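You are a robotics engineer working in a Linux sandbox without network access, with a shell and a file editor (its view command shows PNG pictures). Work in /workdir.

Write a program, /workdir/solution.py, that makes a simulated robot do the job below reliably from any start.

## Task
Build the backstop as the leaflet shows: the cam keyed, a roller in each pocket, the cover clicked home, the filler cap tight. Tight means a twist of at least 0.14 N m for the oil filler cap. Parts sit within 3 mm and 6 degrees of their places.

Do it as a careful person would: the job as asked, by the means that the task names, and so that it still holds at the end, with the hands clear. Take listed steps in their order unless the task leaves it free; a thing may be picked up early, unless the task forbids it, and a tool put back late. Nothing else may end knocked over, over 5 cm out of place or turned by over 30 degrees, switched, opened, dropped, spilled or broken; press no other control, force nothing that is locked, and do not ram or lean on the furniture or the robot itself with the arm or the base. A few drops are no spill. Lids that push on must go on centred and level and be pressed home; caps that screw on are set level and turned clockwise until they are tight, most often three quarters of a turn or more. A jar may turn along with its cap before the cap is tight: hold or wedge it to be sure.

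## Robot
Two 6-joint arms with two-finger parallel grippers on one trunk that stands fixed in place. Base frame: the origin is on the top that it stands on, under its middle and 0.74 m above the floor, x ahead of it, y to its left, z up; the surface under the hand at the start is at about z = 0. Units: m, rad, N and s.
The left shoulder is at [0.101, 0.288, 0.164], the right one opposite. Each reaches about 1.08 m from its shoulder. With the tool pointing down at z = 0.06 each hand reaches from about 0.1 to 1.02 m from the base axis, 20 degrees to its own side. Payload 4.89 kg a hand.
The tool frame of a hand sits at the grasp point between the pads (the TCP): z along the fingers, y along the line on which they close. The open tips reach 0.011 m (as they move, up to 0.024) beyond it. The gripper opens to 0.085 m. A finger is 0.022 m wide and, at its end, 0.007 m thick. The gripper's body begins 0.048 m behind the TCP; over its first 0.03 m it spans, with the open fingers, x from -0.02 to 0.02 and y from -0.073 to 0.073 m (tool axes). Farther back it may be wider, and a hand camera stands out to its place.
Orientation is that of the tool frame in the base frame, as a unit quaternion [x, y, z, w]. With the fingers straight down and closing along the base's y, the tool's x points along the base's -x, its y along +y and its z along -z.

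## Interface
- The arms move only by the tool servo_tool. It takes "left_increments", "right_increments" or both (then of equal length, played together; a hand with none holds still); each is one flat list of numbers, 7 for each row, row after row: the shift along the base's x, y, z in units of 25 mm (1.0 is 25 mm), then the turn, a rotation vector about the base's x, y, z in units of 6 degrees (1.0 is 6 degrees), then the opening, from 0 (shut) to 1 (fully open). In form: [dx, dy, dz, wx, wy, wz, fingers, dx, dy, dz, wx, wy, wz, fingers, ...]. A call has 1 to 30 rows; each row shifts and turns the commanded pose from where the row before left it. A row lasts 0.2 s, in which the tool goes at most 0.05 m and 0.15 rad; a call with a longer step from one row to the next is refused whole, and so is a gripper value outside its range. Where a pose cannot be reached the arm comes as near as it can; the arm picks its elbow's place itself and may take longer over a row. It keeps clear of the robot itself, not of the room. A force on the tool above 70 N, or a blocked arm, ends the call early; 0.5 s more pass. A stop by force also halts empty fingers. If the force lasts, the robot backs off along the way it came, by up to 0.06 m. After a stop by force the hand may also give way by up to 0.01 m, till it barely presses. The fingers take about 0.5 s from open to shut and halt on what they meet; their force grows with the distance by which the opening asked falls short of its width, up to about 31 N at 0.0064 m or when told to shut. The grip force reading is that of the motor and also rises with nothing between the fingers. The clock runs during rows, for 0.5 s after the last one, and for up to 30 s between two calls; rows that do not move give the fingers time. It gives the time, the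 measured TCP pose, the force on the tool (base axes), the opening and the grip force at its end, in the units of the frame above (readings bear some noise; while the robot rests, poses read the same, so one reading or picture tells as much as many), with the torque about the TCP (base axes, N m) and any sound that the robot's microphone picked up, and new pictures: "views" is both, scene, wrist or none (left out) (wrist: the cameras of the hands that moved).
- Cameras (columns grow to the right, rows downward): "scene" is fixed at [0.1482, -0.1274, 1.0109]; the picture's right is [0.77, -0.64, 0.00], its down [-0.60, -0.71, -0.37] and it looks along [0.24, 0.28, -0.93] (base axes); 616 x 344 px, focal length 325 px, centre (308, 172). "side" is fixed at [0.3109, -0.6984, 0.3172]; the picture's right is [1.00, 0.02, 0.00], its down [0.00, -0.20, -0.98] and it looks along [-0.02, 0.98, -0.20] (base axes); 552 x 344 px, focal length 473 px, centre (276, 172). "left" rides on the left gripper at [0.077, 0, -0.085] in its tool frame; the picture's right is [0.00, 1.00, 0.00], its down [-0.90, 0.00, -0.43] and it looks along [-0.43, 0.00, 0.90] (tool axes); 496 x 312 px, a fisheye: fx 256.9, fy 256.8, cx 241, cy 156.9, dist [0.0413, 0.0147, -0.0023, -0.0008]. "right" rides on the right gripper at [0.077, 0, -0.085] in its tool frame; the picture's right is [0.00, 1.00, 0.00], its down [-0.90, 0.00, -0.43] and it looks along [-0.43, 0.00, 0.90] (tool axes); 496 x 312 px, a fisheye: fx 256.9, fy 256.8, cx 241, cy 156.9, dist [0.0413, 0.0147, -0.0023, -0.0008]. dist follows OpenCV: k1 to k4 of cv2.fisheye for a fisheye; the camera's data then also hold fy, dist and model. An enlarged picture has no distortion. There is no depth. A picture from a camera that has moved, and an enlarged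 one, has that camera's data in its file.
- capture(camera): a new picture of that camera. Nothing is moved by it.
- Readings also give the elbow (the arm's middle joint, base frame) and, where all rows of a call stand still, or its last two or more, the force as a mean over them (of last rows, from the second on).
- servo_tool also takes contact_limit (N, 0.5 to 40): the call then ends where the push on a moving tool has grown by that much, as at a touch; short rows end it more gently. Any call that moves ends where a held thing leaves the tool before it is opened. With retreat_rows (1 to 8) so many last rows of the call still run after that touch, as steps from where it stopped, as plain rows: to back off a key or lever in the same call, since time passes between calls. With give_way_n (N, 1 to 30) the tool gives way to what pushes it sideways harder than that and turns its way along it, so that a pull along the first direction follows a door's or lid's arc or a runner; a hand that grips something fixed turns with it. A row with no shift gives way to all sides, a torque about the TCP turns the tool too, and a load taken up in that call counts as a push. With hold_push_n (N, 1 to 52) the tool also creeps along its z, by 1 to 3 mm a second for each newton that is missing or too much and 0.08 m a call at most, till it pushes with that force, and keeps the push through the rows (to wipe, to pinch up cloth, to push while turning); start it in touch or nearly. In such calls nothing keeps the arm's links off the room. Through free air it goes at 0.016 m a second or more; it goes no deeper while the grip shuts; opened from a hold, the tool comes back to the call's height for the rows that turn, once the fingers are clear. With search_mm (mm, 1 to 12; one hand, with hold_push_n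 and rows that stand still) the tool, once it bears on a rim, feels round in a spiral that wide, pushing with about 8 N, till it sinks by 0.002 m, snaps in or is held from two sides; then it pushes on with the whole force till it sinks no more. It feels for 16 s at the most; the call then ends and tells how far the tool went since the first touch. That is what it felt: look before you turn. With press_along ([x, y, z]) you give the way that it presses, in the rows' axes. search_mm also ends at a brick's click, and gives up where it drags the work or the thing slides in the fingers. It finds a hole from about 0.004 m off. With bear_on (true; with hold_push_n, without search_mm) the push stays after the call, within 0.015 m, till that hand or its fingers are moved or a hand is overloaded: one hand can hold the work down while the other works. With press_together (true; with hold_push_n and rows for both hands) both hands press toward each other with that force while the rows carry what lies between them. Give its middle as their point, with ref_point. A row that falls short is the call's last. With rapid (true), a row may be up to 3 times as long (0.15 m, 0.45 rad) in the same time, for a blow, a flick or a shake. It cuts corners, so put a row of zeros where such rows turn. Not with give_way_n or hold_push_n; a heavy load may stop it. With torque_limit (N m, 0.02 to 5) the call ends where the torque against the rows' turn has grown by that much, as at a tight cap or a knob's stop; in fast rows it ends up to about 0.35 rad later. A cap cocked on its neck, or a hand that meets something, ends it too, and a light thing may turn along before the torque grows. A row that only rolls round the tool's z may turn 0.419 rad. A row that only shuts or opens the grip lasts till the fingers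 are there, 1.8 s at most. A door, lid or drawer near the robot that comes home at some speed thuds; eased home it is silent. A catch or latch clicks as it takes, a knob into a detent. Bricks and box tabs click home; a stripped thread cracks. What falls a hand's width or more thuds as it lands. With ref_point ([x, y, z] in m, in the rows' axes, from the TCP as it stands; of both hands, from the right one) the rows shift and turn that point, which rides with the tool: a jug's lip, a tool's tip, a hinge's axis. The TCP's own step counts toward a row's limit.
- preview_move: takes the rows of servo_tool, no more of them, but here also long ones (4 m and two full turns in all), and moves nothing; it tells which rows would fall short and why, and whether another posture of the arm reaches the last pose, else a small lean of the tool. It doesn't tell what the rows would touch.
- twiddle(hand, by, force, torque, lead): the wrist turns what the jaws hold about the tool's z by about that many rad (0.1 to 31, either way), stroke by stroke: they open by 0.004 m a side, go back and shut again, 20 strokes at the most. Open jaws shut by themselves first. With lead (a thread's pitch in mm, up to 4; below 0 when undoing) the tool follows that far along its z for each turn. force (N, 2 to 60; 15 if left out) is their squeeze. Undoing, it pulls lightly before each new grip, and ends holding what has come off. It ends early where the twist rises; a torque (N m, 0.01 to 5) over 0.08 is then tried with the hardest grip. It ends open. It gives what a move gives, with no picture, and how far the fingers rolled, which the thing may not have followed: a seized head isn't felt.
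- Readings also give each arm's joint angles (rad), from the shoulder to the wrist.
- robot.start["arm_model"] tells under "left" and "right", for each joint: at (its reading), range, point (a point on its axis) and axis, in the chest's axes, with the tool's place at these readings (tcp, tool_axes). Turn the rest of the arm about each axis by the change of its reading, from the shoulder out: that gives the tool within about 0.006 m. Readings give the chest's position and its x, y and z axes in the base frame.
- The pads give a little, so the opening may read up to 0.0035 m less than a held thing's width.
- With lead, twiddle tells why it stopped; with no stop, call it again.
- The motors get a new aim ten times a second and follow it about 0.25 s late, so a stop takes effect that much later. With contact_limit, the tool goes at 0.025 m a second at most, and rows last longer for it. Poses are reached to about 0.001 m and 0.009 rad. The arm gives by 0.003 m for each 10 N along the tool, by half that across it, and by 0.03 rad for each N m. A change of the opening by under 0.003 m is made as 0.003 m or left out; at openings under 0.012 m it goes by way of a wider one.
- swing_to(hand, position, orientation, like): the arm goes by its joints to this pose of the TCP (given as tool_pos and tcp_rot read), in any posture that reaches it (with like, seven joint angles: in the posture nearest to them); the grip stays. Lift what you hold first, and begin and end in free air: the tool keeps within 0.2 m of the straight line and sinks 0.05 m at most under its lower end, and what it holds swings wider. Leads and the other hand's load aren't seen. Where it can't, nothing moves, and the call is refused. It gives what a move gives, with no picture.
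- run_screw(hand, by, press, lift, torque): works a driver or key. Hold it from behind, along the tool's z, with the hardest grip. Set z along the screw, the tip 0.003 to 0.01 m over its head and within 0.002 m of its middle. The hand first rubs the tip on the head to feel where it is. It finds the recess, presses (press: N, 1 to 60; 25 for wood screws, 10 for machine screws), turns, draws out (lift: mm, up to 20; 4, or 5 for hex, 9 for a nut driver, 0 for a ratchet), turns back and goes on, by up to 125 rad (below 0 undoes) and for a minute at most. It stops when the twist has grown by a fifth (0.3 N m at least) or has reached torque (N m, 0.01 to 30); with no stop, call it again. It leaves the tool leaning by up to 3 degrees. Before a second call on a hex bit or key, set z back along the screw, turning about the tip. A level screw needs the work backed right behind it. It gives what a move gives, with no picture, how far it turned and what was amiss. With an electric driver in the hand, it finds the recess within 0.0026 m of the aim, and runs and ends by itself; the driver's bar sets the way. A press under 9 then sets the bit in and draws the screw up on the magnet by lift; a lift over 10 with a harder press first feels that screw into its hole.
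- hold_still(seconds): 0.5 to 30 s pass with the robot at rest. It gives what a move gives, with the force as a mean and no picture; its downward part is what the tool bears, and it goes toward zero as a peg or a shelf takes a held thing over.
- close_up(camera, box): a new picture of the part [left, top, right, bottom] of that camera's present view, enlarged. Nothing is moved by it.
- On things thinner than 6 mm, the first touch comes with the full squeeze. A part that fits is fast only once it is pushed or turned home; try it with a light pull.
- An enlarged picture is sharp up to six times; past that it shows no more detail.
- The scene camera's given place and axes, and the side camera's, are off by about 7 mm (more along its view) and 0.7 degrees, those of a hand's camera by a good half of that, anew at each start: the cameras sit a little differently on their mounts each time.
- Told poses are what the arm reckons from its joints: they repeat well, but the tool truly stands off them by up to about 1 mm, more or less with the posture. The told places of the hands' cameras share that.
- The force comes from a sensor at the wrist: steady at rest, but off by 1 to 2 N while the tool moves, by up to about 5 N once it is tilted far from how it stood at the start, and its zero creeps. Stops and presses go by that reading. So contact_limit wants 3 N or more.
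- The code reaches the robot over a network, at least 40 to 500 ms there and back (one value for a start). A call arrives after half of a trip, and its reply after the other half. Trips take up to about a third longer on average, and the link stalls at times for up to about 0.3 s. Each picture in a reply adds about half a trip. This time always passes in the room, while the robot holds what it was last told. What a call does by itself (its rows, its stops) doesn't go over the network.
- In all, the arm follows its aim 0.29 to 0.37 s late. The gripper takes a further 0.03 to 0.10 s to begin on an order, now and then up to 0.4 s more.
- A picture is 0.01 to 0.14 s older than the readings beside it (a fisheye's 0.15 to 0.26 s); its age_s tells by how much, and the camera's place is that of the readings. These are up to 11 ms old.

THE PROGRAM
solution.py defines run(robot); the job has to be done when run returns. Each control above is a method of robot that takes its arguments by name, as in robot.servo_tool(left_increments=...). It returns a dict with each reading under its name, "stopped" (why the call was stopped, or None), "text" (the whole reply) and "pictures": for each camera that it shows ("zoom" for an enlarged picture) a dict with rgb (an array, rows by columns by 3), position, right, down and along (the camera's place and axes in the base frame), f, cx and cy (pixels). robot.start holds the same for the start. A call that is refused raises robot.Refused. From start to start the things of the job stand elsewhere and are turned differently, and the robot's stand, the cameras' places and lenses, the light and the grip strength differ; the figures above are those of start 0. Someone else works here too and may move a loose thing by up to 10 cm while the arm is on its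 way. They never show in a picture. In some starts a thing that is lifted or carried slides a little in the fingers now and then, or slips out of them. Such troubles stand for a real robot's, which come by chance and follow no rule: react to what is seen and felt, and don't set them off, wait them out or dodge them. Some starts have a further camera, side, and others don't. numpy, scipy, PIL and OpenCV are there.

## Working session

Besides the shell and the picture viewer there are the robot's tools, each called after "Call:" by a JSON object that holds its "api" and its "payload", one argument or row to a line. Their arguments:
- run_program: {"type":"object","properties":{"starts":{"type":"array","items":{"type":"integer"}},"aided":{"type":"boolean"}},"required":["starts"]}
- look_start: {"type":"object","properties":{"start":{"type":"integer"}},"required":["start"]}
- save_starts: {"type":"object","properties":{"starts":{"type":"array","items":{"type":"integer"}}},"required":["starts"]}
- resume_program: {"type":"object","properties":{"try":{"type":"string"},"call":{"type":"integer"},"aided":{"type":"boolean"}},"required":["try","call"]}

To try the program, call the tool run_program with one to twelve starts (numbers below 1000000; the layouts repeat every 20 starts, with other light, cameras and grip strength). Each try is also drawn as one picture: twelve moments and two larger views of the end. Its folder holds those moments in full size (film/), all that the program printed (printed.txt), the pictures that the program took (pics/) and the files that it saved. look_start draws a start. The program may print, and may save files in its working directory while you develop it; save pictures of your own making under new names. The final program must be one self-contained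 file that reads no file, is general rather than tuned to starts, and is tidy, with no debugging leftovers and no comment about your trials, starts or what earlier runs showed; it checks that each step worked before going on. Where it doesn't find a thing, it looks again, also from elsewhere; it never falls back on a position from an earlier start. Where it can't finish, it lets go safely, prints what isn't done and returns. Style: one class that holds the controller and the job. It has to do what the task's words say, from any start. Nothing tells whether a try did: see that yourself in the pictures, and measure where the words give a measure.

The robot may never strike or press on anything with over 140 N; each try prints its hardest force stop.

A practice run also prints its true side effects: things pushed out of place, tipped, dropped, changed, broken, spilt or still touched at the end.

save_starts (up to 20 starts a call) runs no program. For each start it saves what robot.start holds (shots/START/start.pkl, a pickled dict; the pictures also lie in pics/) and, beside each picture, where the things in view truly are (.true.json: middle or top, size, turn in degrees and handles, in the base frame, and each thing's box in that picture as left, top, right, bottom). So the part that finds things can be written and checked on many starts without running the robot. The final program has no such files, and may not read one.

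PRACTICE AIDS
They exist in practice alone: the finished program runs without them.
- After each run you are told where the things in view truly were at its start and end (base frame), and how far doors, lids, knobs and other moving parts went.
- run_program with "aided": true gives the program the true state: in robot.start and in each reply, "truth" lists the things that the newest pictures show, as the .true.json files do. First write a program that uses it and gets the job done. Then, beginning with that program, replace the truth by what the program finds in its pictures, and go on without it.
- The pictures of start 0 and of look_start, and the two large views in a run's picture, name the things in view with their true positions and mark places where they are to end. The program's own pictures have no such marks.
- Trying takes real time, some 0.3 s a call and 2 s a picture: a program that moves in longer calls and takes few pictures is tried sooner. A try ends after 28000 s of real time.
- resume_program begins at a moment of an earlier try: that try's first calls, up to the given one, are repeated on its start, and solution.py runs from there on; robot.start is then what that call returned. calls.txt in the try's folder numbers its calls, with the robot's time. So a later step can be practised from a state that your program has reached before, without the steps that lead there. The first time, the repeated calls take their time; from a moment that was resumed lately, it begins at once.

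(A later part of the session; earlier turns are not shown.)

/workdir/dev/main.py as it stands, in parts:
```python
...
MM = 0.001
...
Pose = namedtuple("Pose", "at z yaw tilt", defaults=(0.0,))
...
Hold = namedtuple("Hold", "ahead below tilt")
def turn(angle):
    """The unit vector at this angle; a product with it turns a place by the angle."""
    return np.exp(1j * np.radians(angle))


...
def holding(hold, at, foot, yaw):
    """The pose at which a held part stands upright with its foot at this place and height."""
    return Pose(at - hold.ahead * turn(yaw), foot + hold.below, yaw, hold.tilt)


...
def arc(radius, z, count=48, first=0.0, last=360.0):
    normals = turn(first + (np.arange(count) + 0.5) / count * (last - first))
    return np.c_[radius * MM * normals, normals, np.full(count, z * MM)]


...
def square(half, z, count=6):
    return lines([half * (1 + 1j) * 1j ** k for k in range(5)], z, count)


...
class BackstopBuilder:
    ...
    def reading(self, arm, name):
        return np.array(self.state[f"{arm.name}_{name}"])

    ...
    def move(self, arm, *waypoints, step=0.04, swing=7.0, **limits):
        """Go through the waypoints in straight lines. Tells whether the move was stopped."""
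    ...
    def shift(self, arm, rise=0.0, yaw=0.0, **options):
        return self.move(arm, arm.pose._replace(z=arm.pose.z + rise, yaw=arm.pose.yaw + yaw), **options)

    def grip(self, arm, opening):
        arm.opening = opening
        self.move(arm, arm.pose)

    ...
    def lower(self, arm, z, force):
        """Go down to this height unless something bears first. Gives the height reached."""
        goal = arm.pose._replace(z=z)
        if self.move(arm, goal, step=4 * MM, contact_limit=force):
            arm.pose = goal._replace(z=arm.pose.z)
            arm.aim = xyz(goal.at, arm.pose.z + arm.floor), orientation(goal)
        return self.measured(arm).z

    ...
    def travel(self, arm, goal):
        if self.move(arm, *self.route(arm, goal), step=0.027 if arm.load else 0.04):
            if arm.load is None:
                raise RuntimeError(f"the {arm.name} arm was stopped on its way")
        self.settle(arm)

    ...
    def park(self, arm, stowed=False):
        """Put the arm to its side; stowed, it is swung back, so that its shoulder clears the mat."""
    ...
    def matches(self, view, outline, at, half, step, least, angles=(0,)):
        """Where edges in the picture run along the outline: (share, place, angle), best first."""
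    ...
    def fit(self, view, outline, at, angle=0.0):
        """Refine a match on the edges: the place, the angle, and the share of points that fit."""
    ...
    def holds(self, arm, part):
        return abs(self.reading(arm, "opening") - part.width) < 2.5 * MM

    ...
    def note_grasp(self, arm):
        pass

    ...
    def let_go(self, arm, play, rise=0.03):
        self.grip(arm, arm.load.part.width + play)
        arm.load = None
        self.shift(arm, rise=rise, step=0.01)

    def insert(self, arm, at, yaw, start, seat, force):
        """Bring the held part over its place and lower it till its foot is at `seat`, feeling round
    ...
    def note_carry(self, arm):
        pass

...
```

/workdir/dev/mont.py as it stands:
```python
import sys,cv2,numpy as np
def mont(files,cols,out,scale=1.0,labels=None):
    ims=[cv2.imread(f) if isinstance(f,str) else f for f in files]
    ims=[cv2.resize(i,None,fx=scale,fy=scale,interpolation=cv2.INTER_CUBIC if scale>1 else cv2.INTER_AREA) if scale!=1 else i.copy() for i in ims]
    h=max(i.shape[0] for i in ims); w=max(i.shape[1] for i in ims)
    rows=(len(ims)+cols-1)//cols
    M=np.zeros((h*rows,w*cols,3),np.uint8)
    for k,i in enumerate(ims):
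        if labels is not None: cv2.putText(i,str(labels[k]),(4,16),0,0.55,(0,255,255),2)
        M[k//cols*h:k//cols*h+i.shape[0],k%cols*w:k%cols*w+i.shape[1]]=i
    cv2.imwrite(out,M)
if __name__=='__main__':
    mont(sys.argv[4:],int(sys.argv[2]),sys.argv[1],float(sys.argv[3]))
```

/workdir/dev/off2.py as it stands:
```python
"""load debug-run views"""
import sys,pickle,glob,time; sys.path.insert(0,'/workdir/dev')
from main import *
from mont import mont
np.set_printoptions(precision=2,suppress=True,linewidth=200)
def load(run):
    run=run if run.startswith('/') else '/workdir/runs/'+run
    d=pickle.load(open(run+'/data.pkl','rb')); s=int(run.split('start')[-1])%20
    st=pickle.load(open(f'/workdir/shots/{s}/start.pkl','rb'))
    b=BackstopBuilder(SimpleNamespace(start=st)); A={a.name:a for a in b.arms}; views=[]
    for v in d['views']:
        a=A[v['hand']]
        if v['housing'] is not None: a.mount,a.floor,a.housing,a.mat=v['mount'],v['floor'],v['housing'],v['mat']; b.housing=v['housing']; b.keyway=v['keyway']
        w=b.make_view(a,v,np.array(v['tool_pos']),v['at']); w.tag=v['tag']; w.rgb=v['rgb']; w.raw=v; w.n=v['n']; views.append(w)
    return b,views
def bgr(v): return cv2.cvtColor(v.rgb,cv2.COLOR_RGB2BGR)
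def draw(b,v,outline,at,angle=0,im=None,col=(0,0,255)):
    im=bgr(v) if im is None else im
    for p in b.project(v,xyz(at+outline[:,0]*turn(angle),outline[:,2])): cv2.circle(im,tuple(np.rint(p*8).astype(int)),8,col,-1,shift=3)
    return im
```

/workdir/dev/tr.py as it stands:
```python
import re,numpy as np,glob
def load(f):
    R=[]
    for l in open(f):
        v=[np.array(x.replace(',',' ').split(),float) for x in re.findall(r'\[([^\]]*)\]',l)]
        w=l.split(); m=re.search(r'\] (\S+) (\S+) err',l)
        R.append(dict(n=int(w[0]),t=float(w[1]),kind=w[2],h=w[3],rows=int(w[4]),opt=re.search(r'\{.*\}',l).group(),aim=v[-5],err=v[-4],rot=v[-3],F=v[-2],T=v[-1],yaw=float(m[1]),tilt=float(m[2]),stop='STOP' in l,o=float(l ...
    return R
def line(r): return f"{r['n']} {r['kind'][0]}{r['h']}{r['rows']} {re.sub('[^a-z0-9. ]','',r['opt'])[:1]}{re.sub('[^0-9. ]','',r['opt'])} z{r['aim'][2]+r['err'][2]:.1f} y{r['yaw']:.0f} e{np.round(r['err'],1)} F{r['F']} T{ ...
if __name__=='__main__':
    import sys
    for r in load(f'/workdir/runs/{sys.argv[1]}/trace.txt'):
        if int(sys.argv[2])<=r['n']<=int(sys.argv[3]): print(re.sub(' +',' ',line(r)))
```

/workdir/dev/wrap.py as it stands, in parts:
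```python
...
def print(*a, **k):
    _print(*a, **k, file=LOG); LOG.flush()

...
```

View /tmp/a.png

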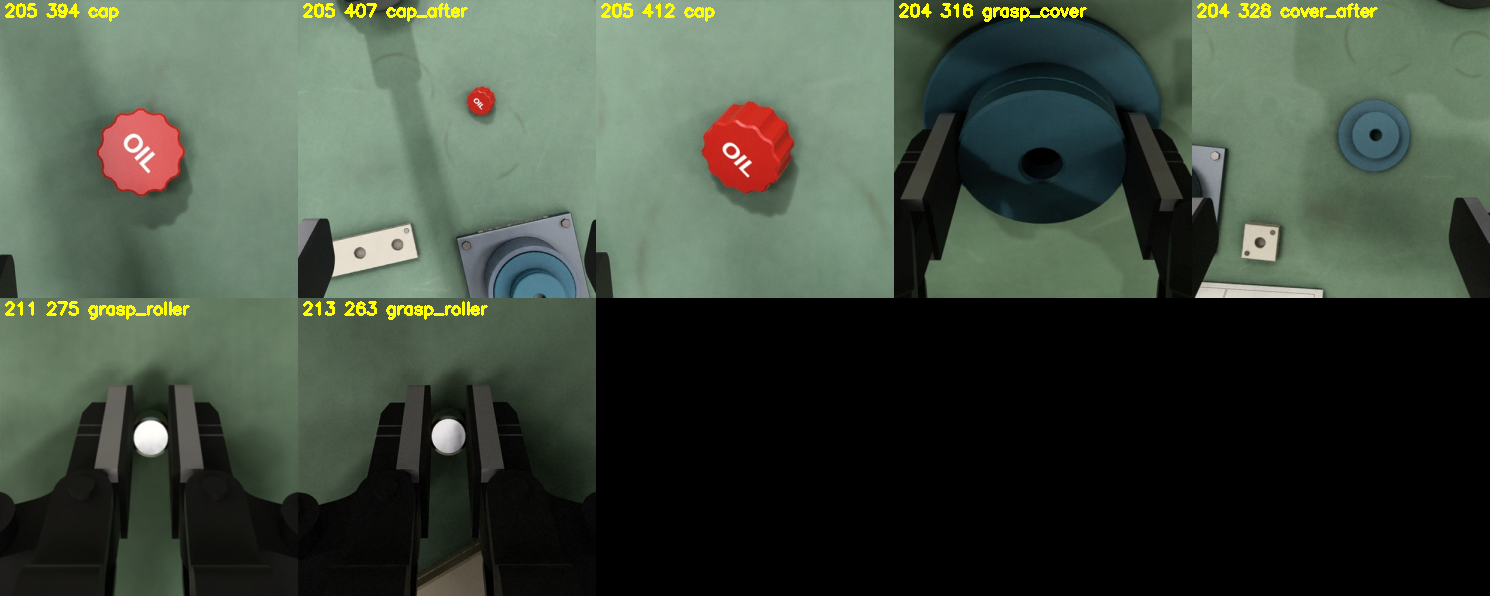

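```bash
cd /workdir/dev; cat > t25.py <<'E'
from off2 import *
B=BackstopBuilder
OUT={'cam':np.vstack([B.CAM_HUB,B.CAM_KEYWAY]),'roller':B.ROLLER_TOP,'cover':np.vstack([arc(6.3,27,24),arc(25.6,27)]),'key':square(3.5,36,8)[8*0:],'cap':arc(13.6,23,48)}
for run in sorted(glob.glob('/workdir/runs/02[13]_start*')):
    b,V=load(run); out=[]; g=None
    for v in V:
        if not v.tag.startswith(('grasp','carry')): continue
        name=v.tag[6:]; p=Pose(*v.raw['pose']); h=Hold(*v.raw['hold'])
        at=p.at+h.ahead*turn(p.yaw); o=OUT[name]+[0,0,p.z-h.below]
        ang=(p.yaw,) if name!='cam' else range(0,360,3)
        m=b.matches(v,o,at,7*MM,0.25*MM,0.2,ang)
        if m: a,an,sh=b.fit(v,o,*m[0][1:]); d=(a-at)/turn(p.yaw)/MM
        else: d,sh=99,0
        if v.tag.startswith('grasp'): g=d; out.append(f'|{name[:3]} {d.real:.1f}'+(f'?{sh:.1f}' if sh<.7 else ''))
        else: out.append(f'{(d-g).real:+.1f}'+(f'?{sh:.1f}' if sh<.7 else '')+(f'<{v.n}>' if abs(d-g)>0.7 else ''))
    print(run[-3:],' '.join(out))
E
python t25.py
```

```text
t21 |cam 0.2 +0.0 |key -0.4?0.7 +7.2<133> |rol -0.3 +0.0 +0.1 |rol -0.4 -0.1 +0.1 |rol -0.4 -0.0 +0.0 |rol -0.1 +0.0 +0.1 |rol 0.2 +0.0 +0.1 |cov -0.2?0.6 +0.0?0.4 |cap -0.4?0.4 +0.3?0.4
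t22 |cam -0.2 -0.1 |key 7.2?0.6 -7.0?0.5<130> |rol -0.5 +0.0 +0.0 |rol -0.4 -0.0 +0.2 |rol -0.3 +0.1 +0.2 |rol 0.0 +0.2 -0.1 |rol 0.6 +0.1 +0.0 |cov -0.2?0.4 +0.1?0.5 -0.1?0.5 -1.0?0.5<336> -0.5 -0.3?0.5 |cap -0.8?0.4 +0.8?0.5<389>
t43 |cam -0.7 +0.0 |key 0.4 +0.2 |rol 0.3 -0.0 +0.0 |rol 0.2 +0.0 +0.0 |rol 0.1 +0.1 +0.1 |rol -0.3 +0.2 +0.1 |rol -0.6 +0.3 +0.1 |cov -0.7?0.5 -0.7?0.4<332> -0.6?0.7 +0.4?0.5 -0.5 |cap 0.2?0.5 +0.0?0.4
204 |cam -0.3 +0.1 |key 6.5?0.7 -7.4<132> |rol -0.2 +0.0 +0.1 |rol -0.1 +0.0 -0.1 |rol -0.4 +0.2 -0.0 |rol -0.2 -0.0 +0.0 |rol -0.3 -0.1 +0.1 |cov -1.2?0.4 |cov -0.1?0.5 +0.0?0.5 +0.1?0.5 |cap -0.6?0.4 +0.2?0.5
205 |cam -0.2 -0.0 |key -0.7 +0.5?0.7<132> |rol -0.3 +0.0 -0.1 |rol -0.3 +0.1 +0.1 |rol 0.0 +0.3 +0.1 |rol -0.4 +0.1 +0.1 |rol 0.0 +0.1 +0.1 |cov -0.6?0.6 -0.0?0.6
206 |cam 0.4 +0.0 |key 0.5 -0.3 |rol -0.6 +0.1 +0.1 |rol -0.5 -0.1 -0.2 |rol -0.3 +0.1 +0.3 |rol -0.4 +0.1 +0.1 |rol 0.1 -0.1 +0.0 |cov 0.3?0.5 +0.1?0.6 |cap 0.2?0.3 +0.1?0.4
210 |cam -0.7 -0.1 |key -0.3?0.7 +0.1 |rol -0.2 +0.1 +0.0 |rol -0.1 -0.0 +0.1 |rol 0.2 -0.0 -0.0 |rol -0.1 +0.2 +0.1 |rol -0.0 +0.1 +0.1 |cov -0.6?0.5 |cov -0.9?0.5 -0.0?0.6 |cap -0.4?0.5 +0.0?0.4
211 |cam 0.1 -0.0 |key -0.2?0.6 +7.2?0.6<137> |rol -0.4 +0.1 +0.2 |rol -0.4 |rol -0.4 +0.1 -0.0 |rol 0.2 +0.0 +0.0 |rol -0.4
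212 |cam -0.0 -0.1 |key -0.1 -0.1?0.6 |rol -0.2 -0.0 +0.1 |rol -0.1 +0.1 +0.1 |rol -0.1 +0.2 +0.2 |rol -0.0 +0.1 +0.1 |rol -0.1 +0.0 -0.1 |cov -0.5?0.6 -0.0?0.6 |cap -1.3?0.4 +1.1?0.4<355>
213 |cam 0.3 -0.0 |key 0.0 +0.4 |rol 0.2 -0.0 +0.1 |rol 0.1 -0.2 -0.2 |rol -0.0 +0.0 +0.0 |rol -0.3
214 |cam -0.3 -0.0 |key -0.7?0.7 +0.1 |rol -0.3 +0.1 +0.1 |rol -0.2 -0.1 +0.0 |rol -0.0 +0.1 +0.2 |rol -0.2 +0.1 +0.2 |rol -0.2 +0.2 +0.2 |cov -0.6?0.5 -0.5?0.5 |cap -0.2?0.5 +0.1?0.5
215 |cam -0.3 +0.0 |key 0.1 -0.2?0.4 -0.1?0.7 +0.2?0.4 |rol -0.1 +0.1 +0.1 -0.0 +0.1 |rol -0.3 +0.1 +0.0 |rol -0.2 -0.0 -0.0 |rol 0.0 +0.2 +0.2 |rol 0.4 +0.0 +0.0 |cov -1.3?0.4 +0.5?0.6 |cap -0.5?0.5 +0.2?0.4
216 |cam -0.4 -0.1 |key -0.2?0.6 +7.0<130> |rol -0.2 +0.0 +0.0 |rol 0.1 -0.3 -0.1 |rol 0.0 +0.1 +0.1 |rol -0.2 +0.2 +0.2 |rol 0.2 -0.0 +0.0 |cov -0.4?0.5 -0.0?0.6 |cap 0.2?0.4 +0.3?0.4
```

```bash
cd /workdir; grep -B3 -A3 "left the tool" runs/023_start211/log.txt | head -8 | cut -c1-120; python - <<'E'
import sys,glob,numpy as np; sys.path.insert(0,'dev')
from tr import *
np.set_printoptions(precision=1,suppress=True,linewidth=200)
for run in ('211','213','204','210'):
    R=load(f'runs/023_start{run}/trace.txt')
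    for i,r in enumerate(R):
        if r['stop'] and r['opt']=='{}': print(run,r['n'],'from',R[i-1]['aim'],R[i-1]['yaw'],'rows',r['rows'],'aim',r['aim'],r['yaw'],'stopped at',r['aim']+r['err'],'o',r['o'])
for run,lim in (('021_start22',10),('021_start43',10),('023_start204',10),('023_start215',5)):
    R=load(f'runs/{run}/trace.txt'); print(run)
    for i,r in enumerate(R):
        if r['opt']=="{'contact_limit': %d}"%lim and (lim==10 or r['n']<190): print('  ',r['n'],'before',R[i-1]['aim']+R[i-1]['err'],'after',r['aim']+r['err'],r['F'],r['stop'])
E
```

```text
[182] t=272 inspect right roller (163.0,-137.0) -> ('(162.7,-136.6)', -0.0, 0.0, 0.0)
[193] t=285 pick roller True yaw 4 open 0.0079
pocket 108 0 106.63896370580909
   [195] 285.8 STOP servo_tool: stopped in row 1 (right hand): the held thing left the tool; the commanded pose is now t
[196] t=287 insert False z 78.3 open 0.0 F [ 0.3  0.3 -1.5]
[201] t=293 inspect right roller (366.0,-168.0) -> ('(366.2,-167.3)', -0.0, 0.0, 0.0)
[212] t=307 pick roller True yaw -58 open 0.012
--
211 195 from [ 166.7 -136.3   75.2] 3.9 rows 21 aim [346.7  21.8 103.2] 106.6 stopped at [ 166.6 -135.7   78.1] o 0.0
211 278 from [ 422.5 -204.5   75.2] 152.0 rows 30 aim [372.2 -20.3 115.2] -24.4 stopped at [392.2 -96.7 115. ] o 0.0
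213 266 from [ 376.4 -221.9   76.1] 150.8 rows 30 aim [391.    7.9 116.1] -25.0 stopped at [388.7 -20.4 115.7] o 0.0
204 318 from [271.1 411.8  63.1] -33.2 rows 20 aim [389.6  95.3 100.6] -33.2 stopped at [315.9 291.9 103. ] o 0.0
210 328 from [496.4 402.9  63. ] 5.5 rows 20 aim [390.9  95.9 101. ] 5.5 stopped at [458.5 290.9 102.3] o 0.0
021_start22
   324 before [340.7  45.9  93. ] after [341.2  45.1  81.6] [-2.7  2.7  7.2] False
   330 before [341.5  45.7  98.4] after [341.2  45.2  81.2] [-2.3  2.2  5.5] False
   337 before [340.   45.6  97.3] after [340.5  45.2  81.5] [1.6 1.1 6. ] False
   346 before [341.4  46.1  93.3] after [341.1  45.7  80.7] [ 1.  -2.2  3.7] False
   352 before [340.6  44.4  98.9] after [341.4  45.   79.8] [0.6 1.4 2.2] False
021_start43
   333 before [390.1  94.6  92.9] after [390.7  95.3  80.7] [2.  1.6 7.6] False
   341 before [391.3  95.1  94.9] after [391.1  95.   81.7] [ 0.5 -0.6 -0.1] True
   347 before [389.4  95.   98.7] after [390.   94.8  81.1] [1.5 1.1 8.2] False
   356 before [390.5  96.   93.1] after [390.7  95.5  79.4] [ 3.6 -3.2  3.5] False
023_start204
   354 before [390.5  94.5  93. ] after [390.3  95.4  82. ] [-2.7 -3.8  5.5] False
   363 before [391.3  95.3  93.9] after [390.2  95.2  80.6] [-1.7  0.4 -0.2] True
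023_start215
   105 before [340.3  -5.3  62.7] after [340.2  -5.2  62.4] [ 1.3  0.2 -3. ] True
   144 before [327.9  -5.6 111.4] after [327.9  -5.  105.5] [ 0.3  0.2 -0.4] True
   153 before [328.7  -5.7 111.5] after [328.7  -5.3 104.4] [ 0.5  0.2 -0.6] True
   162 before [327.5  -5.2 111.3] after [327.5  -5.   83.4] [0.6 0.  0.2] False
```

```bash
cd /workdir; cat > dev/x2.py <<'E'

def SCRIPT(b):
    for arm in b.arms: b.move(arm, arm.pose._replace(z=0.36))
    for arm in b.arms: b.park(arm)
    T = b.robot.start['truth']; b.leaflet[:] = 0.5
    rollers = sorted([complex(*t['centre'][:2]) for t in T if 'roller' in t['name']], key=lambda p: abs(p - (0.33 - 0.2j)))
    cam = [complex(*t['centre'][:2]) for t in T if 'cam' in t['name']][0]
    for name, arm, at, hold in (('cam', b.arms[0], cam, Hold(0, 0.043, 0)), ('roller', b.arms[1], rollers[0], Hold(0, 0.03, 0)), ('roller', b.arms[1], rollers[1], Hold(0, 0.03, 0)), ('roller', b.arms[1], rollers[2], Hold(0, 0.03, 0))):
        part = b.PARTS[name]; arm.opening = part.width + part.play
        b.travel(arm, holding(hold, at, 0.06, 0)); b.lower(arm, hold.below, 6); b.grip(arm, 0.0)
        arm.load = SimpleNamespace(name=name, part=part, hold=hold, angle=0); b.note_grasp(arm)
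        print(name, b.reading(arm, 'opening'), b.reading(arm, 'grip_force'))
        b.shift(arm, rise=0.07, step=0.01)
        for k in range(4):
            if not b.holds(arm, part): break
            b.move(arm, holding(hold, at + (0.15j * -arm.side if k % 2 == 0 else 0), 0.07, 0), step=0.015); b.note_carry(arm)
        if b.holds(arm, part): print('down', b.lower(arm, hold.below - 0.002, 4) - hold.below)
        b.let_go(arm, 0.012, rise=0.08)
        if name == 'cam': b.park(arm)
E
cat dev/main.py dev/wrap.py dev/x2.py > solution.py; python -m py_compile solution.py
```

```text
(no output)
```

Call:
{"api": "run_program", "payload": {
  "starts": [211,213,204],
  "aided": true
}}

```text
start 211: the program ran to its end; ended at 135 s after 71 calls; force stops 0; side effects: none; picture: runs/024_start211/film.png
truly, at the start (base frame, m): star cam middle [0.218, 0.168, 0.017], turned 46.0 degrees; black shaft key middle [0.38, 0.165, 0.022], turned -90.0 degrees; clutch roller middle [0.368, 0.194, 0.013], turned -27.0 degrees; clutch roller middle [0.367, -0.167, 0.013], turned -55.0 degrees; clutch roller middle [0.32, -0.204, 0.013], turned -13.0 degrees; clutch roller middle [0.426, -0.206, 0.013], turned 30.0 degrees; backstop cover middle [0.28, 0.309, 0.014], turned 152.0 degrees; oil filler cap middle [0.455, -0.122, 0.012], turned 130.0 degrees; backstop leaflet middle [0.605, 0.036, 0.133], turned -87.0 degrees; masking tape middle [0.59, -0.355, 0.013], turned -90.0 degrees; wire brush middle [0.61, 0.445, 0.02], turned -110.0 degrees
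truly, at the end (base frame, m): star cam middle [0.218, 0.168, 0.017], turned 46.0 degrees; black shaft key middle [0.38, 0.165, 0.022], turned -90.0 degrees; clutch roller middle [0.368, 0.194, 0.013], turned -27.0 degrees; clutch roller middle [0.366, -0.167, 0.013], turned -55.0 degrees; clutch roller middle [0.327, -0.064, 0.006], turned -36.0 degrees; clutch roller middle [0.426, -0.206, 0.013], turned 30.0 degrees; backstop cover middle [0.28, 0.309, 0.014], turned 152.0 degrees; oil filler cap middle [0.455, -0.122, 0.012], turned 130.0 degrees; masking tape middle [0.59, -0.355, 0.013], turned -90.0 degrees; backstop leaflet middle [0.605, 0.036, 0.133], turned -87.0 degrees; wire brush middle [0.61, 0.445, 0.02], turned -110.0 degrees

start 213: the program ran to its end; ended at 131 s after 67 calls; force stops 0; side effects: none; picture: runs/024_start213/film.png
truly, at the start (base frame, m): star cam middle [0.34, 0.238, 0.017], turned 89.0 degrees; black shaft key middle [0.43, 0.215, 0.022], turned -90.0 degrees; clutch roller middle [0.136, -0.165, 0.013], turned -41.0 degrees; clutch roller middle [0.51, 0.214, 0.013], turned -138.0 degrees; clutch roller middle [0.436, -0.199, 0.013], turned 89.0 degrees; clutch roller middle [0.38, -0.224, 0.013], turned 161.0 degrees; clutch roller middle [0.221, -0.057, 0.013], turned 17.0 degrees; backstop cover middle [0.454, 0.306, 0.014], turned -102.0 degrees; oil filler cap middle [0.484, -0.101, 0.012], turned 99.0 degrees; masking tape middle [0.64, -0.305, 0.013], turned -90.0 degrees; backstop leaflet middle [0.649, 0.036, 0.133], turned -87.0 degrees; wire brush middle [0.66, 0.495, 0.02], turned -110.0 degrees
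truly, at the end (base frame, m): star cam middle [0.34, 0.239, 0.017], turned 90.0 degrees; black shaft key middle [0.43, 0.215, 0.022], turned -90.0 degrees; clutch roller middle [0.136, -0.165, 0.013], turned -41.0 degrees; clutch roller middle [0.51, 0.214, 0.013], turned -138.0 degrees; clutch roller middle [0.436, -0.199, 0.013], turned 89.0 degrees; clutch roller middle [0.38, -0.224, 0.013], turned 161.0 degrees; clutch roller middle [0.221, -0.057, 0.013], turned 16.0 degrees; backstop cover middle [0.454, 0.306, 0.014], turned -102.0 degrees; oil filler cap middle [0.484, -0.101, 0.012], turned 99.0 degrees; wire brush middle [0.66, 0.495, 0.02], turned -110.0 degrees; backstop leaflet middle [0.649, 0.036, 0.133], turned -87.0 degrees

start 204: the program ran to its end; ended at 153 s after 76 calls; force stops 0; side effects: none; picture: runs/024_start204/film.png
truly, at the start (base frame, m): star cam middle [0.239, 0.173, 0.017], turned -65.0 degrees; black shaft key middle [0.43, 0.215, 0.022], turned -90.0 degrees; clutch roller middle [0.24, 0.027, 0.013], turned 75.0 degrees; clutch roller middle [0.368, 0.223, 0.013], turned -61.0 degrees; clutch roller middle [0.294, -0.066, 0.013], turned -34.0 degrees; clutch roller middle [0.464, -0.238, 0.013], turned 34.0 degrees; clutch roller middle [0.404, -0.015, 0.013], turned -174.0 degrees; backstop cover middle [0.271, 0.412, 0.014], turned 88.0 degrees; oil filler cap middle [0.42, -0.185, 0.012], turned -62.0 degrees; backstop leaflet middle [0.584, 0.085, 0.133], turned -88.0 degrees; masking tape middle [0.64, -0.305, 0.013], turned -90.0 degrees; wire brush middle [0.66, 0.495, 0.02], turned -110.0 degrees
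truly, at the end (base frame, m): star cam middle [0.239, 0.172, 0.017], turned -65.0 degrees; black shaft key middle [0.43, 0.215, 0.022], turned -90.0 degrees; clutch roller middle [0.24, 0.027, 0.013], turned 75.0 degrees; clutch roller middle [0.368, 0.223, 0.013], turned -61.0 degrees; clutch roller middle [0.294, -0.065, 0.013], turned -34.0 degrees; clutch roller middle [0.464, -0.238, 0.013], turned 34.0 degrees; clutch roller middle [0.404, -0.014, 0.013], turned -174.0 degrees; backstop cover middle [0.271, 0.412, 0.014], turned 88.0 degrees; oil filler cap middle [0.42, -0.185, 0.012], turned -62.0 degrees; backstop leaflet middle [0.584, 0.085, 0.133], turned -88.0 degrees; masking tape middle [0.64, -0.305, 0.013], turned -90.0 degrees; wire brush middle [0.66, 0.495, 0.02], turned -110.0 degrees
```

```bash
cd /workdir; ls; ls dev; wc -l dev/main.py; sed -n 1,330p dev/main.py
```

```text
__pycache__
dev
pics
runs
shots
solution.py
start0
a.png
b.png
base.py
base2.py
c.png
cal0.npy
cals.pkl
cbase.py
collect.py
dshow.py
e10.py
e11.py
e12.py
e13.py
e2.py
e3.py
e4.py
e5.py
e6.py
e7.py
e8.py
e9.py
fit1.py
geo.py
m2.py
m3.py
m4.py
main.py
main_v1.py
mk.sh
mont.py
off.py
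off2.py
res.py
show.py
t1.py
t2.py
t20.py
t21.py
t22.py
t23.py
t24.py
t25.py
t3.py
t4.py
t5.py
tr.py
vis.py
wrap.py
x1.py
x2.py
x_cap.py
966 dev/main.py
"""Build the backstop: star cam, shaft key, five rollers, cover and oil filler cap.

Places on the bench are complex numbers x + iy in the base frame, heights count from the mat,
lengths are in metres and angles in degrees. Everything is found with the hand cameras, which are
first calibrated on the empty housing.
"""
from collections import namedtuple
from types import SimpleNamespace

import cv2
import numpy as np
from scipy import ndimage
from scipy.optimize import least_squares
from scipy.spatial.transform import Rotation

MM = 0.001

# At yaw 0 the camera is on the -x side and the fingers close along y. A tilt turns the tool about
# the closing line; a positive one raises the camera.
Pose = namedtuple("Pose", "at z yaw tilt", defaults=(0.0,))

# A held part is upright when the tool has this tilt; its foot is then so far ahead of the TCP (away
# from the camera) and so far below it.
Hold = namedtuple("Hold", "ahead below tilt")


def turn(angle):
    """The unit vector at this angle; a product with it turns a place by the angle."""
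    return np.exp(1j * np.radians(angle))


def wrap(angle, around=0.0, period=360.0):
    """The equivalent angle that lies nearest to `around`."""
    return (angle - around + period / 2) % period - period / 2 + around


def xyz(at, z):
    return np.stack(np.broadcast_arrays(np.real(at), np.imag(at), np.real(z)), axis=-1)


def orientation(pose):
    return Rotation.from_euler("ZY", [pose.yaw, pose.tilt + 180], degrees=True)


def holding(hold, at, foot, yaw):
    """The pose at which a held part stands upright with its foot at this place and height."""
    return Pose(at - hold.ahead * turn(yaw), foot + hold.below, yaw, hold.tilt)


# An outline is an array of edge points, one (place, normal, height) to a row, given here in mm.
def arc(radius, z, count=48, first=0.0, last=360.0):
    normals = turn(first + (np.arange(count) + 0.5) / count * (last - first))
    return np.c_[radius * MM * normals, normals, np.full(count, z * MM)]


def lines(corners, z, count=6):
    along = (np.arange(count) + 0.5) / count
    return np.vstack([np.c_[(a + (b - a) * along) * MM, np.full(count, 1j * (a - b) / abs(a - b)),
                            np.full(count, z * MM)] for a, b in zip(corners, corners[1:])])


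def square(half, z, count=6):
    return lines([half * (1 + 1j) * 1j ** k for k in range(5)], z, count)


def turned(outline, angle):
    return outline * [turn(angle), turn(angle), 1]


class BackstopBuilder:
    # The robot.
    FULL_OPENING = 85 * MM
    CAMERA_PITCH = 25.4          # the tilt at which the hand camera looks straight down
    LEAST_SHIFT = 1.5 * MM       # the arm doesn't follow a shorter move
    YAW_RANGE = 160.0            # each way from the middle of the last joint
    CELL = 2 * MM                # of the map of the bench
    MAP_CORNER, MAP_SHAPE = -0.1 - 0.7j, (450, 700)

    # The housing, with the angles counted from the keyway.
    RACE = np.vstack([arc(35.9, 44.5, 60), arc(40.2, 44.5, 60)])
    HOUSING = np.vstack([RACE, arc(11.35, 56, 40)])
    SHAFT_KEYWAY = lines([10.0 + 5.1j, 7.1 + 5.1j, 7.1 - 5.1j, 10.0 - 5.1j], 56)
    KEY_SEAT = 12.2 * MM
    POCKETS = (36, 108, 180, 252, 324)
    ROLLER_SEAT = (28.55 - 0.8j) * MM

    # The parts as seen from above.
    CAM_HUB = np.vstack([arc(19.3, 34), arc(13.3, 34, 40, 25, 335)])
    CAM_KEYWAY = lines([13 - 4.9j, 17.4 - 4.9j, 17.4 + 4.9j, 13 + 4.9j], 34, 8)
    CAM_LOBE = np.vstack([lines([22.5 - 13.5j, 30 - 13.5j], 18), lines([22.5 + 10.9j, 31 + 10.9j], 18),
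                          arc(33.7, 18, 6, 21, 46)])
    CAM = np.vstack([CAM_HUB, CAM_KEYWAY, *map(turned, [CAM_LOBE] * 5, POCKETS)])
    COVER = np.vstack([arc(6.3, 27, 24), arc(25.6, 27), arc(41.9, 7)])
    KEY_BLOCK = np.vstack([square(19, 16, 10), arc(6.7, 16, 16)])
    KEY_TOP = square(3.5, 40, 8)
    ROLLER_TOP = arc(5.2, 26, 32)

    # width: where the fingers take it; play: how much wider they open; radius: of its footprint;
    # hold: where its foot is from the TCP, and the tool's tilt. A roller is taken with the corners
    # of the fingers, which fit between the cam's hub and the rim, so that it is set almost down.
    PARTS = {
        "cam": SimpleNamespace(width=40 * MM, play=14 * MM, radius=35 * MM, hold=Hold(0, 43 * MM, 0)),
        "key": SimpleNamespace(width=8 * MM, play=12 * MM, radius=6 * MM, hold=Hold(0, 51 * MM, 0)),
        "roller": SimpleNamespace(width=12 * MM, play=10 * MM, radius=6 * MM, hold=Hold(-4 * MM, 45.4 * MM, 30)),
        "cover": SimpleNamespace(width=53 * MM, play=15 * MM, radius=42 * MM, hold=Hold(0, 33 * MM, 0)),
        "cap": SimpleNamespace(width=29 * MM, play=12 * MM, radius=15 * MM, hold=Hold(0, 35 * MM, 0)),
    }

    def __init__(self, robot):
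        self.robot = robot
        self.state = robot.start
        self.arms = [self.make_arm("left", 1), self.make_arm("right", -1)]
        self.free = np.zeros(self.MAP_SHAPE, bool)        # cells seen to be bare mat
        self.leaflet = np.full(self.MAP_SHAPE[1], 0.6)    # x of the leaflet's foot for each y
        self.housing = None
        self.keyway = None
        self.stack = 56 * MM                              # the height of the assembly so far
        self.sightings = []

    def make_arm(self, name, side):
        camera = self.state["pictures"][name]
        axes = np.array([camera["right"], camera["down"], camera["along"]])
        mount = axes @ (camera["position"] - self.state[name + "_tool_pos"])
        arm = SimpleNamespace(name=name, side=side, lens=camera, mount=np.r_[mount, 0, 0, 0],
                              base=complex(*self.state["arm_model"][name]["point"][0][:2]),
                              opening=self.FULL_OPENING, floor=0.0, housing=None, mat=None,
                              load=None, stowed=False, lost=None)
        self.take_readings(arm)
        return arm

    # ------------------------------------------------------------------ moving

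    def reading(self, arm, name):
        return np.array(self.state[f"{arm.name}_{name}"])

    def heading(self, arm, at):
        """The yaw at which the last joint is in its middle when the tool is over this place."""
        reach = at - arm.base
        return np.degrees(np.angle(reach) + arm.side * np.arcsin(min(1.0, 0.133 / abs(reach))))

    def measured(self, arm):
        x, y, z = self.reading(arm, "tool_pos")
        axes = Rotation.from_quat(self.reading(arm, "tcp_rot")).as_matrix()
        yaw = wrap(np.degrees(np.arctan2(-axes[0, 1], axes[1, 1])), self.heading(arm, x + 1j * y))
        return Pose(x + 1j * y, z - arm.floor, yaw, np.degrees(np.arctan2(axes[2, 0], -axes[2, 2])))

    def take_readings(self, arm):
        """Take the measured pose as the commanded one, as the robot does after a stop."""
        arm.pose = self.measured(arm)
        arm.aim = self.reading(arm, "tool_pos"), Rotation.from_quat(self.reading(arm, "tcp_rot"))

    @staticmethod
    def between(start, goal, step, swing):
        """Poses on the straight way to the goal, at most `step` metres and `swing` degrees apart."""
        way = np.hypot(abs(goal.at - start.at), goal.z - start.z) / step
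        angle = np.hypot(goal.yaw - start.yaw, goal.tilt - start.tilt) / swing
        count = int(max(way, angle)) + 1
        return [Pose(*(a + (b - a) * k / count for a, b in zip(start, goal))) for k in range(1, count + 1)]

    def rows(self, arm, poses):
        """The increments that lead through the poses, and the aim that they leave."""
        position, rotation = arm.aim
        points = np.array([xyz(pose.at, pose.z + arm.floor) for pose in poses])
        if np.linalg.norm(points - position, axis=1).max() < self.LEAST_SHIFT:
            points[:] = position
        rows = []
        for goal in zip(points, map(orientation, poses)):
            rows += [*(goal[0] - position) / 0.025, *(goal[1] * rotation.inv()).as_rotvec(degrees=True) / 6,
                     arm.opening / self.FULL_OPENING]
            position, rotation = goal
        return {arm.name + "_increments": [float(value) for value in rows]}, (position, rotation)

    def move(self, arm, *waypoints, step=0.04, swing=7.0, **limits):
        """Go through the waypoints in straight lines. Tells whether the move was stopped."""
        poses = []
        for start, goal in zip((arm.pose,) + waypoints, waypoints):
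            poses += self.between(start, goal, step, swing)
        for first in range(0, len(poses), 30):
            batch = poses[first:first + 30]
            rows, arm.aim = self.rows(arm, batch)
            arm.pose = batch[-1]
            self.state = self.robot.servo_tool(**rows, **limits)
            if self.state["stopped"]:
                self.take_readings(arm)
                arm.lost = arm.pose.at
                return True
        return False

    def shift(self, arm, rise=0.0, yaw=0.0, **options):
        return self.move(arm, arm.pose._replace(z=arm.pose.z + rise, yaw=arm.pose.yaw + yaw), **options)

    def grip(self, arm, opening):
        arm.opening = opening
        self.move(arm, arm.pose)

    def settle(self, arm):
        """Wait till the hand is at rest in free air, and make sure that it is where it was sent."""
        for _ in range(5):
            before = self.reading(arm, "tool_pos")
            self.state = self.robot.hold_still(seconds=0.5)
            if np.linalg.norm(self.reading(arm, "tool_pos") - before) < 0.4 * MM:
                break
        if np.linalg.norm(self.reading(arm, "tool_pos") - arm.aim[0]) > 4 * MM:
            self.take_readings(arm)
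            raise RuntimeError(f"the {arm.name} arm fell short")
        self.trim(arm, 0.3)

    def trim(self, arm, gain):
        """Have the next move make up for a part of the hand's present miss. Gives the level miss."""
        position, rotation = arm.aim
        miss = self.reading(arm, "tool_pos") - position
        twist = (Rotation.from_quat(self.reading(arm, "tcp_rot")) * rotation.inv()).as_rotvec()
        arm.aim = position + gain * miss, Rotation.from_rotvec(gain * twist) * rotation
        return np.hypot(*miss[:2])

    def approach(self, arm, goal):
        """Come down to the goal in short steps, each of which corrects the one before."""
        steps = [goal._replace(z=goal.z + rise * MM) for rise in (8, 6, 4, 2, 0)]
        self.travel(arm, steps[0])
        if arm.load and not self.holds(arm, arm.load.part):
            return
        for pose in steps[1:]:
            self.move(arm, pose, pose)
            if self.trim(arm, 0.6) < 0.3 * MM:
                break

    def lower(self, arm, z, force):
        """Go down to this height unless something bears first. Gives the height reached."""
        goal = arm.pose._replace(z=z)
        if self.move(arm, goal, step=4 * MM, contact_limit=force):
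            arm.pose = goal._replace(z=arm.pose.z)
            arm.aim = xyz(goal.at, arm.pose.z + arm.floor), orientation(goal)
        return self.measured(arm).z

    # ------------------------------------------------------------------ planning

    def cells(self, at):
        index = (at - self.MAP_CORNER) / self.CELL
        return (np.clip(np.rint(index.real), 0, self.MAP_SHAPE[0] - 1).astype(int),
                np.clip(np.rint(index.imag), 0, self.MAP_SHAPE[1] - 1).astype(int))

    def places(self):
        rows, columns = np.indices(self.MAP_SHAPE)
        return self.MAP_CORNER + (rows + 1j * columns) * self.CELL

    def hand_balls(self, arm, pose, opening):
        """The hand, its load and the wrist at this pose as balls: centres and radii."""
        half = opening / 2
        tip = np.interp(opening, [0.012, 0.04, 0.052, 0.085], [0.024, 0.0223, 0.0203, 0.011])
        fingers = [(0.007, half + 0.004, tip - 0.004, 0.004), (0.005, half + 0.007, tip - 0.018, 0.007),
                   (0.004, half + 0.011, tip - 0.040, 0.012), (0.005, min(half + 0.03, 0.058), -0.05, 0.015),
                   (0.005, 0.055, -0.08, 0.016)]
        balls = [(a * x, b * y, z, r) for x, y, z, r in fingers for a in (-1, 0, 1) for b in (-1, 1)]
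        balls += [(0, 0, z, 0.042) for z in (-0.11, -0.14, -0.17)]
        balls += [(0.078, 0, -0.1, 0.023), (0, 0, -0.21, 0.055), (0, 0, -0.25, 0.06)]
        if arm.load:
            ahead, below, tilt = arm.load.hold
            foot = xyz(ahead + arm.load.part.radius * turn(np.arange(8) * 45), -below)
            balls += [(*edge, 0) for edge in orientation(Pose(0, 0, 0, tilt)).inv().apply(foot)]
        balls = np.array(balls)
        rotation = orientation(pose)
        centres = xyz(pose.at, pose.z) + rotation.apply(balls[:, :3])
        wrist = xyz(pose.at, pose.z) + rotation.apply([0, 0, -0.242])
        across = xyz(1j * turn(self.heading(arm, complex(*wrist[:2]))), 0)
        back = np.cross(across, rotation.apply([0, 0, 1]))
        joint = wrist + 0.1 * back / np.linalg.norm(back)
        return np.vstack([centres, joint, joint + 0.133 * arm.side * across]), np.r_[balls[:, 3], 0.055, 0.06]

    def clearance(self, arm, pose, opening, room=None):
        """How far the hand stays from everything. `room` maps the distance to the things on the
        mat; without it the whole bench counts as covered."""
        def gap(beside, above):
            return np.where((beside > 0) & (above > 0), np.hypot(beside, above), np.maximum(beside, above))

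        centres, radii = self.hand_balls(arm, pose, opening)
        at, z = centres[:, 0] + 1j * centres[:, 1], centres[:, 2]
        cells = self.cells(at)
        gaps = [gap(-1.0 if room is None else room[cells], z - 0.04),
                gap(abs(at) - 0.07, z - 0.11),
                (z - 1.4 * (at.real - self.leaflet[cells[1]])) / 1.72]
        if self.housing is not None:
            gaps.append(gap(abs(at - self.housing) - 0.049, z - self.stack))
        return (np.min(gaps, axis=0) - radii).min()

    def room(self, ignore=None, radius=0.0):
        """The distance of each cell from the nearest thing, negative inside of things."""
        free = self.free if ignore is None else self.free | (abs(self.places() - ignore) < radius)
        return (ndimage.distance_transform_edt(free) - ndimage.distance_transform_edt(~free)) * self.CELL

    def route(self, arm, goal):
        """Waypoints to the goal: up as far as needed, across around the arm's own base, down."""
        start = arm.pose
        nearest = min(0.3, abs(start.at - arm.base), abs(goal.at - arm.base))
        way = [start] + self.between(start, goal, 0.079, 27.9)
        way = [pose._replace(at=arm.base + (pose.at - arm.base) * max(1, nearest / abs(pose.at - arm.base)))
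               for pose in way]
        for height in np.arange(min(start.z, goal.z), 0.4, 0.01):
            lifted = [pose._replace(z=max(pose.z, height)) for pose in way]
            if all(self.clearance(arm, pose, arm.opening) > 0.008 for pose in lifted):
                return lifted[:1] * 2 + lifted[1:] + lifted[-1:] + [goal]
        return [pose._replace(z=max(pose.z, 0.4)) for pose in way] + [goal]

    def travel(self, arm, goal):
        if self.move(arm, *self.route(arm, goal), step=0.027 if arm.load else 0.04):
            if arm.load is None:
                raise RuntimeError(f"the {arm.name} arm was stopped on its way")
        self.settle(arm)

    def reachable(self, arm, poses):
        way = self.route(arm, poses[0])[1:] + list(poses[1:])
        reply = self.robot.preview_move(**self.rows(arm, way[-30:])[0])
        return "fall short" not in reply["text"]

    def yaws(self, arm, at, step=7.5):
        return self.heading(arm, at) + np.arange(-self.YAW_RANGE, self.YAW_RANGE + 1, step)

    def choose(self, arm, options, opening, enough, room=None):
        """Of several lists of poses, the reachable one whose last pose has most clearance (more
        than `enough` doesn't count), then least turning."""
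        def merit(poses):
            return (min(enough, self.clearance(arm, poses[-1], opening, room))
                    - 1e-6 * abs(poses[0].yaw - arm.pose.yaw))

        refused = []
        for poses in sorted(options, key=merit, reverse=True):
            if all(abs(poses[0].yaw - other.yaw) + abs(poses[0].tilt - other.tilt) > 40 for other in refused):
                if self.reachable(arm, poses):
                    return poses
                refused.append(poses[0])
        return None
```

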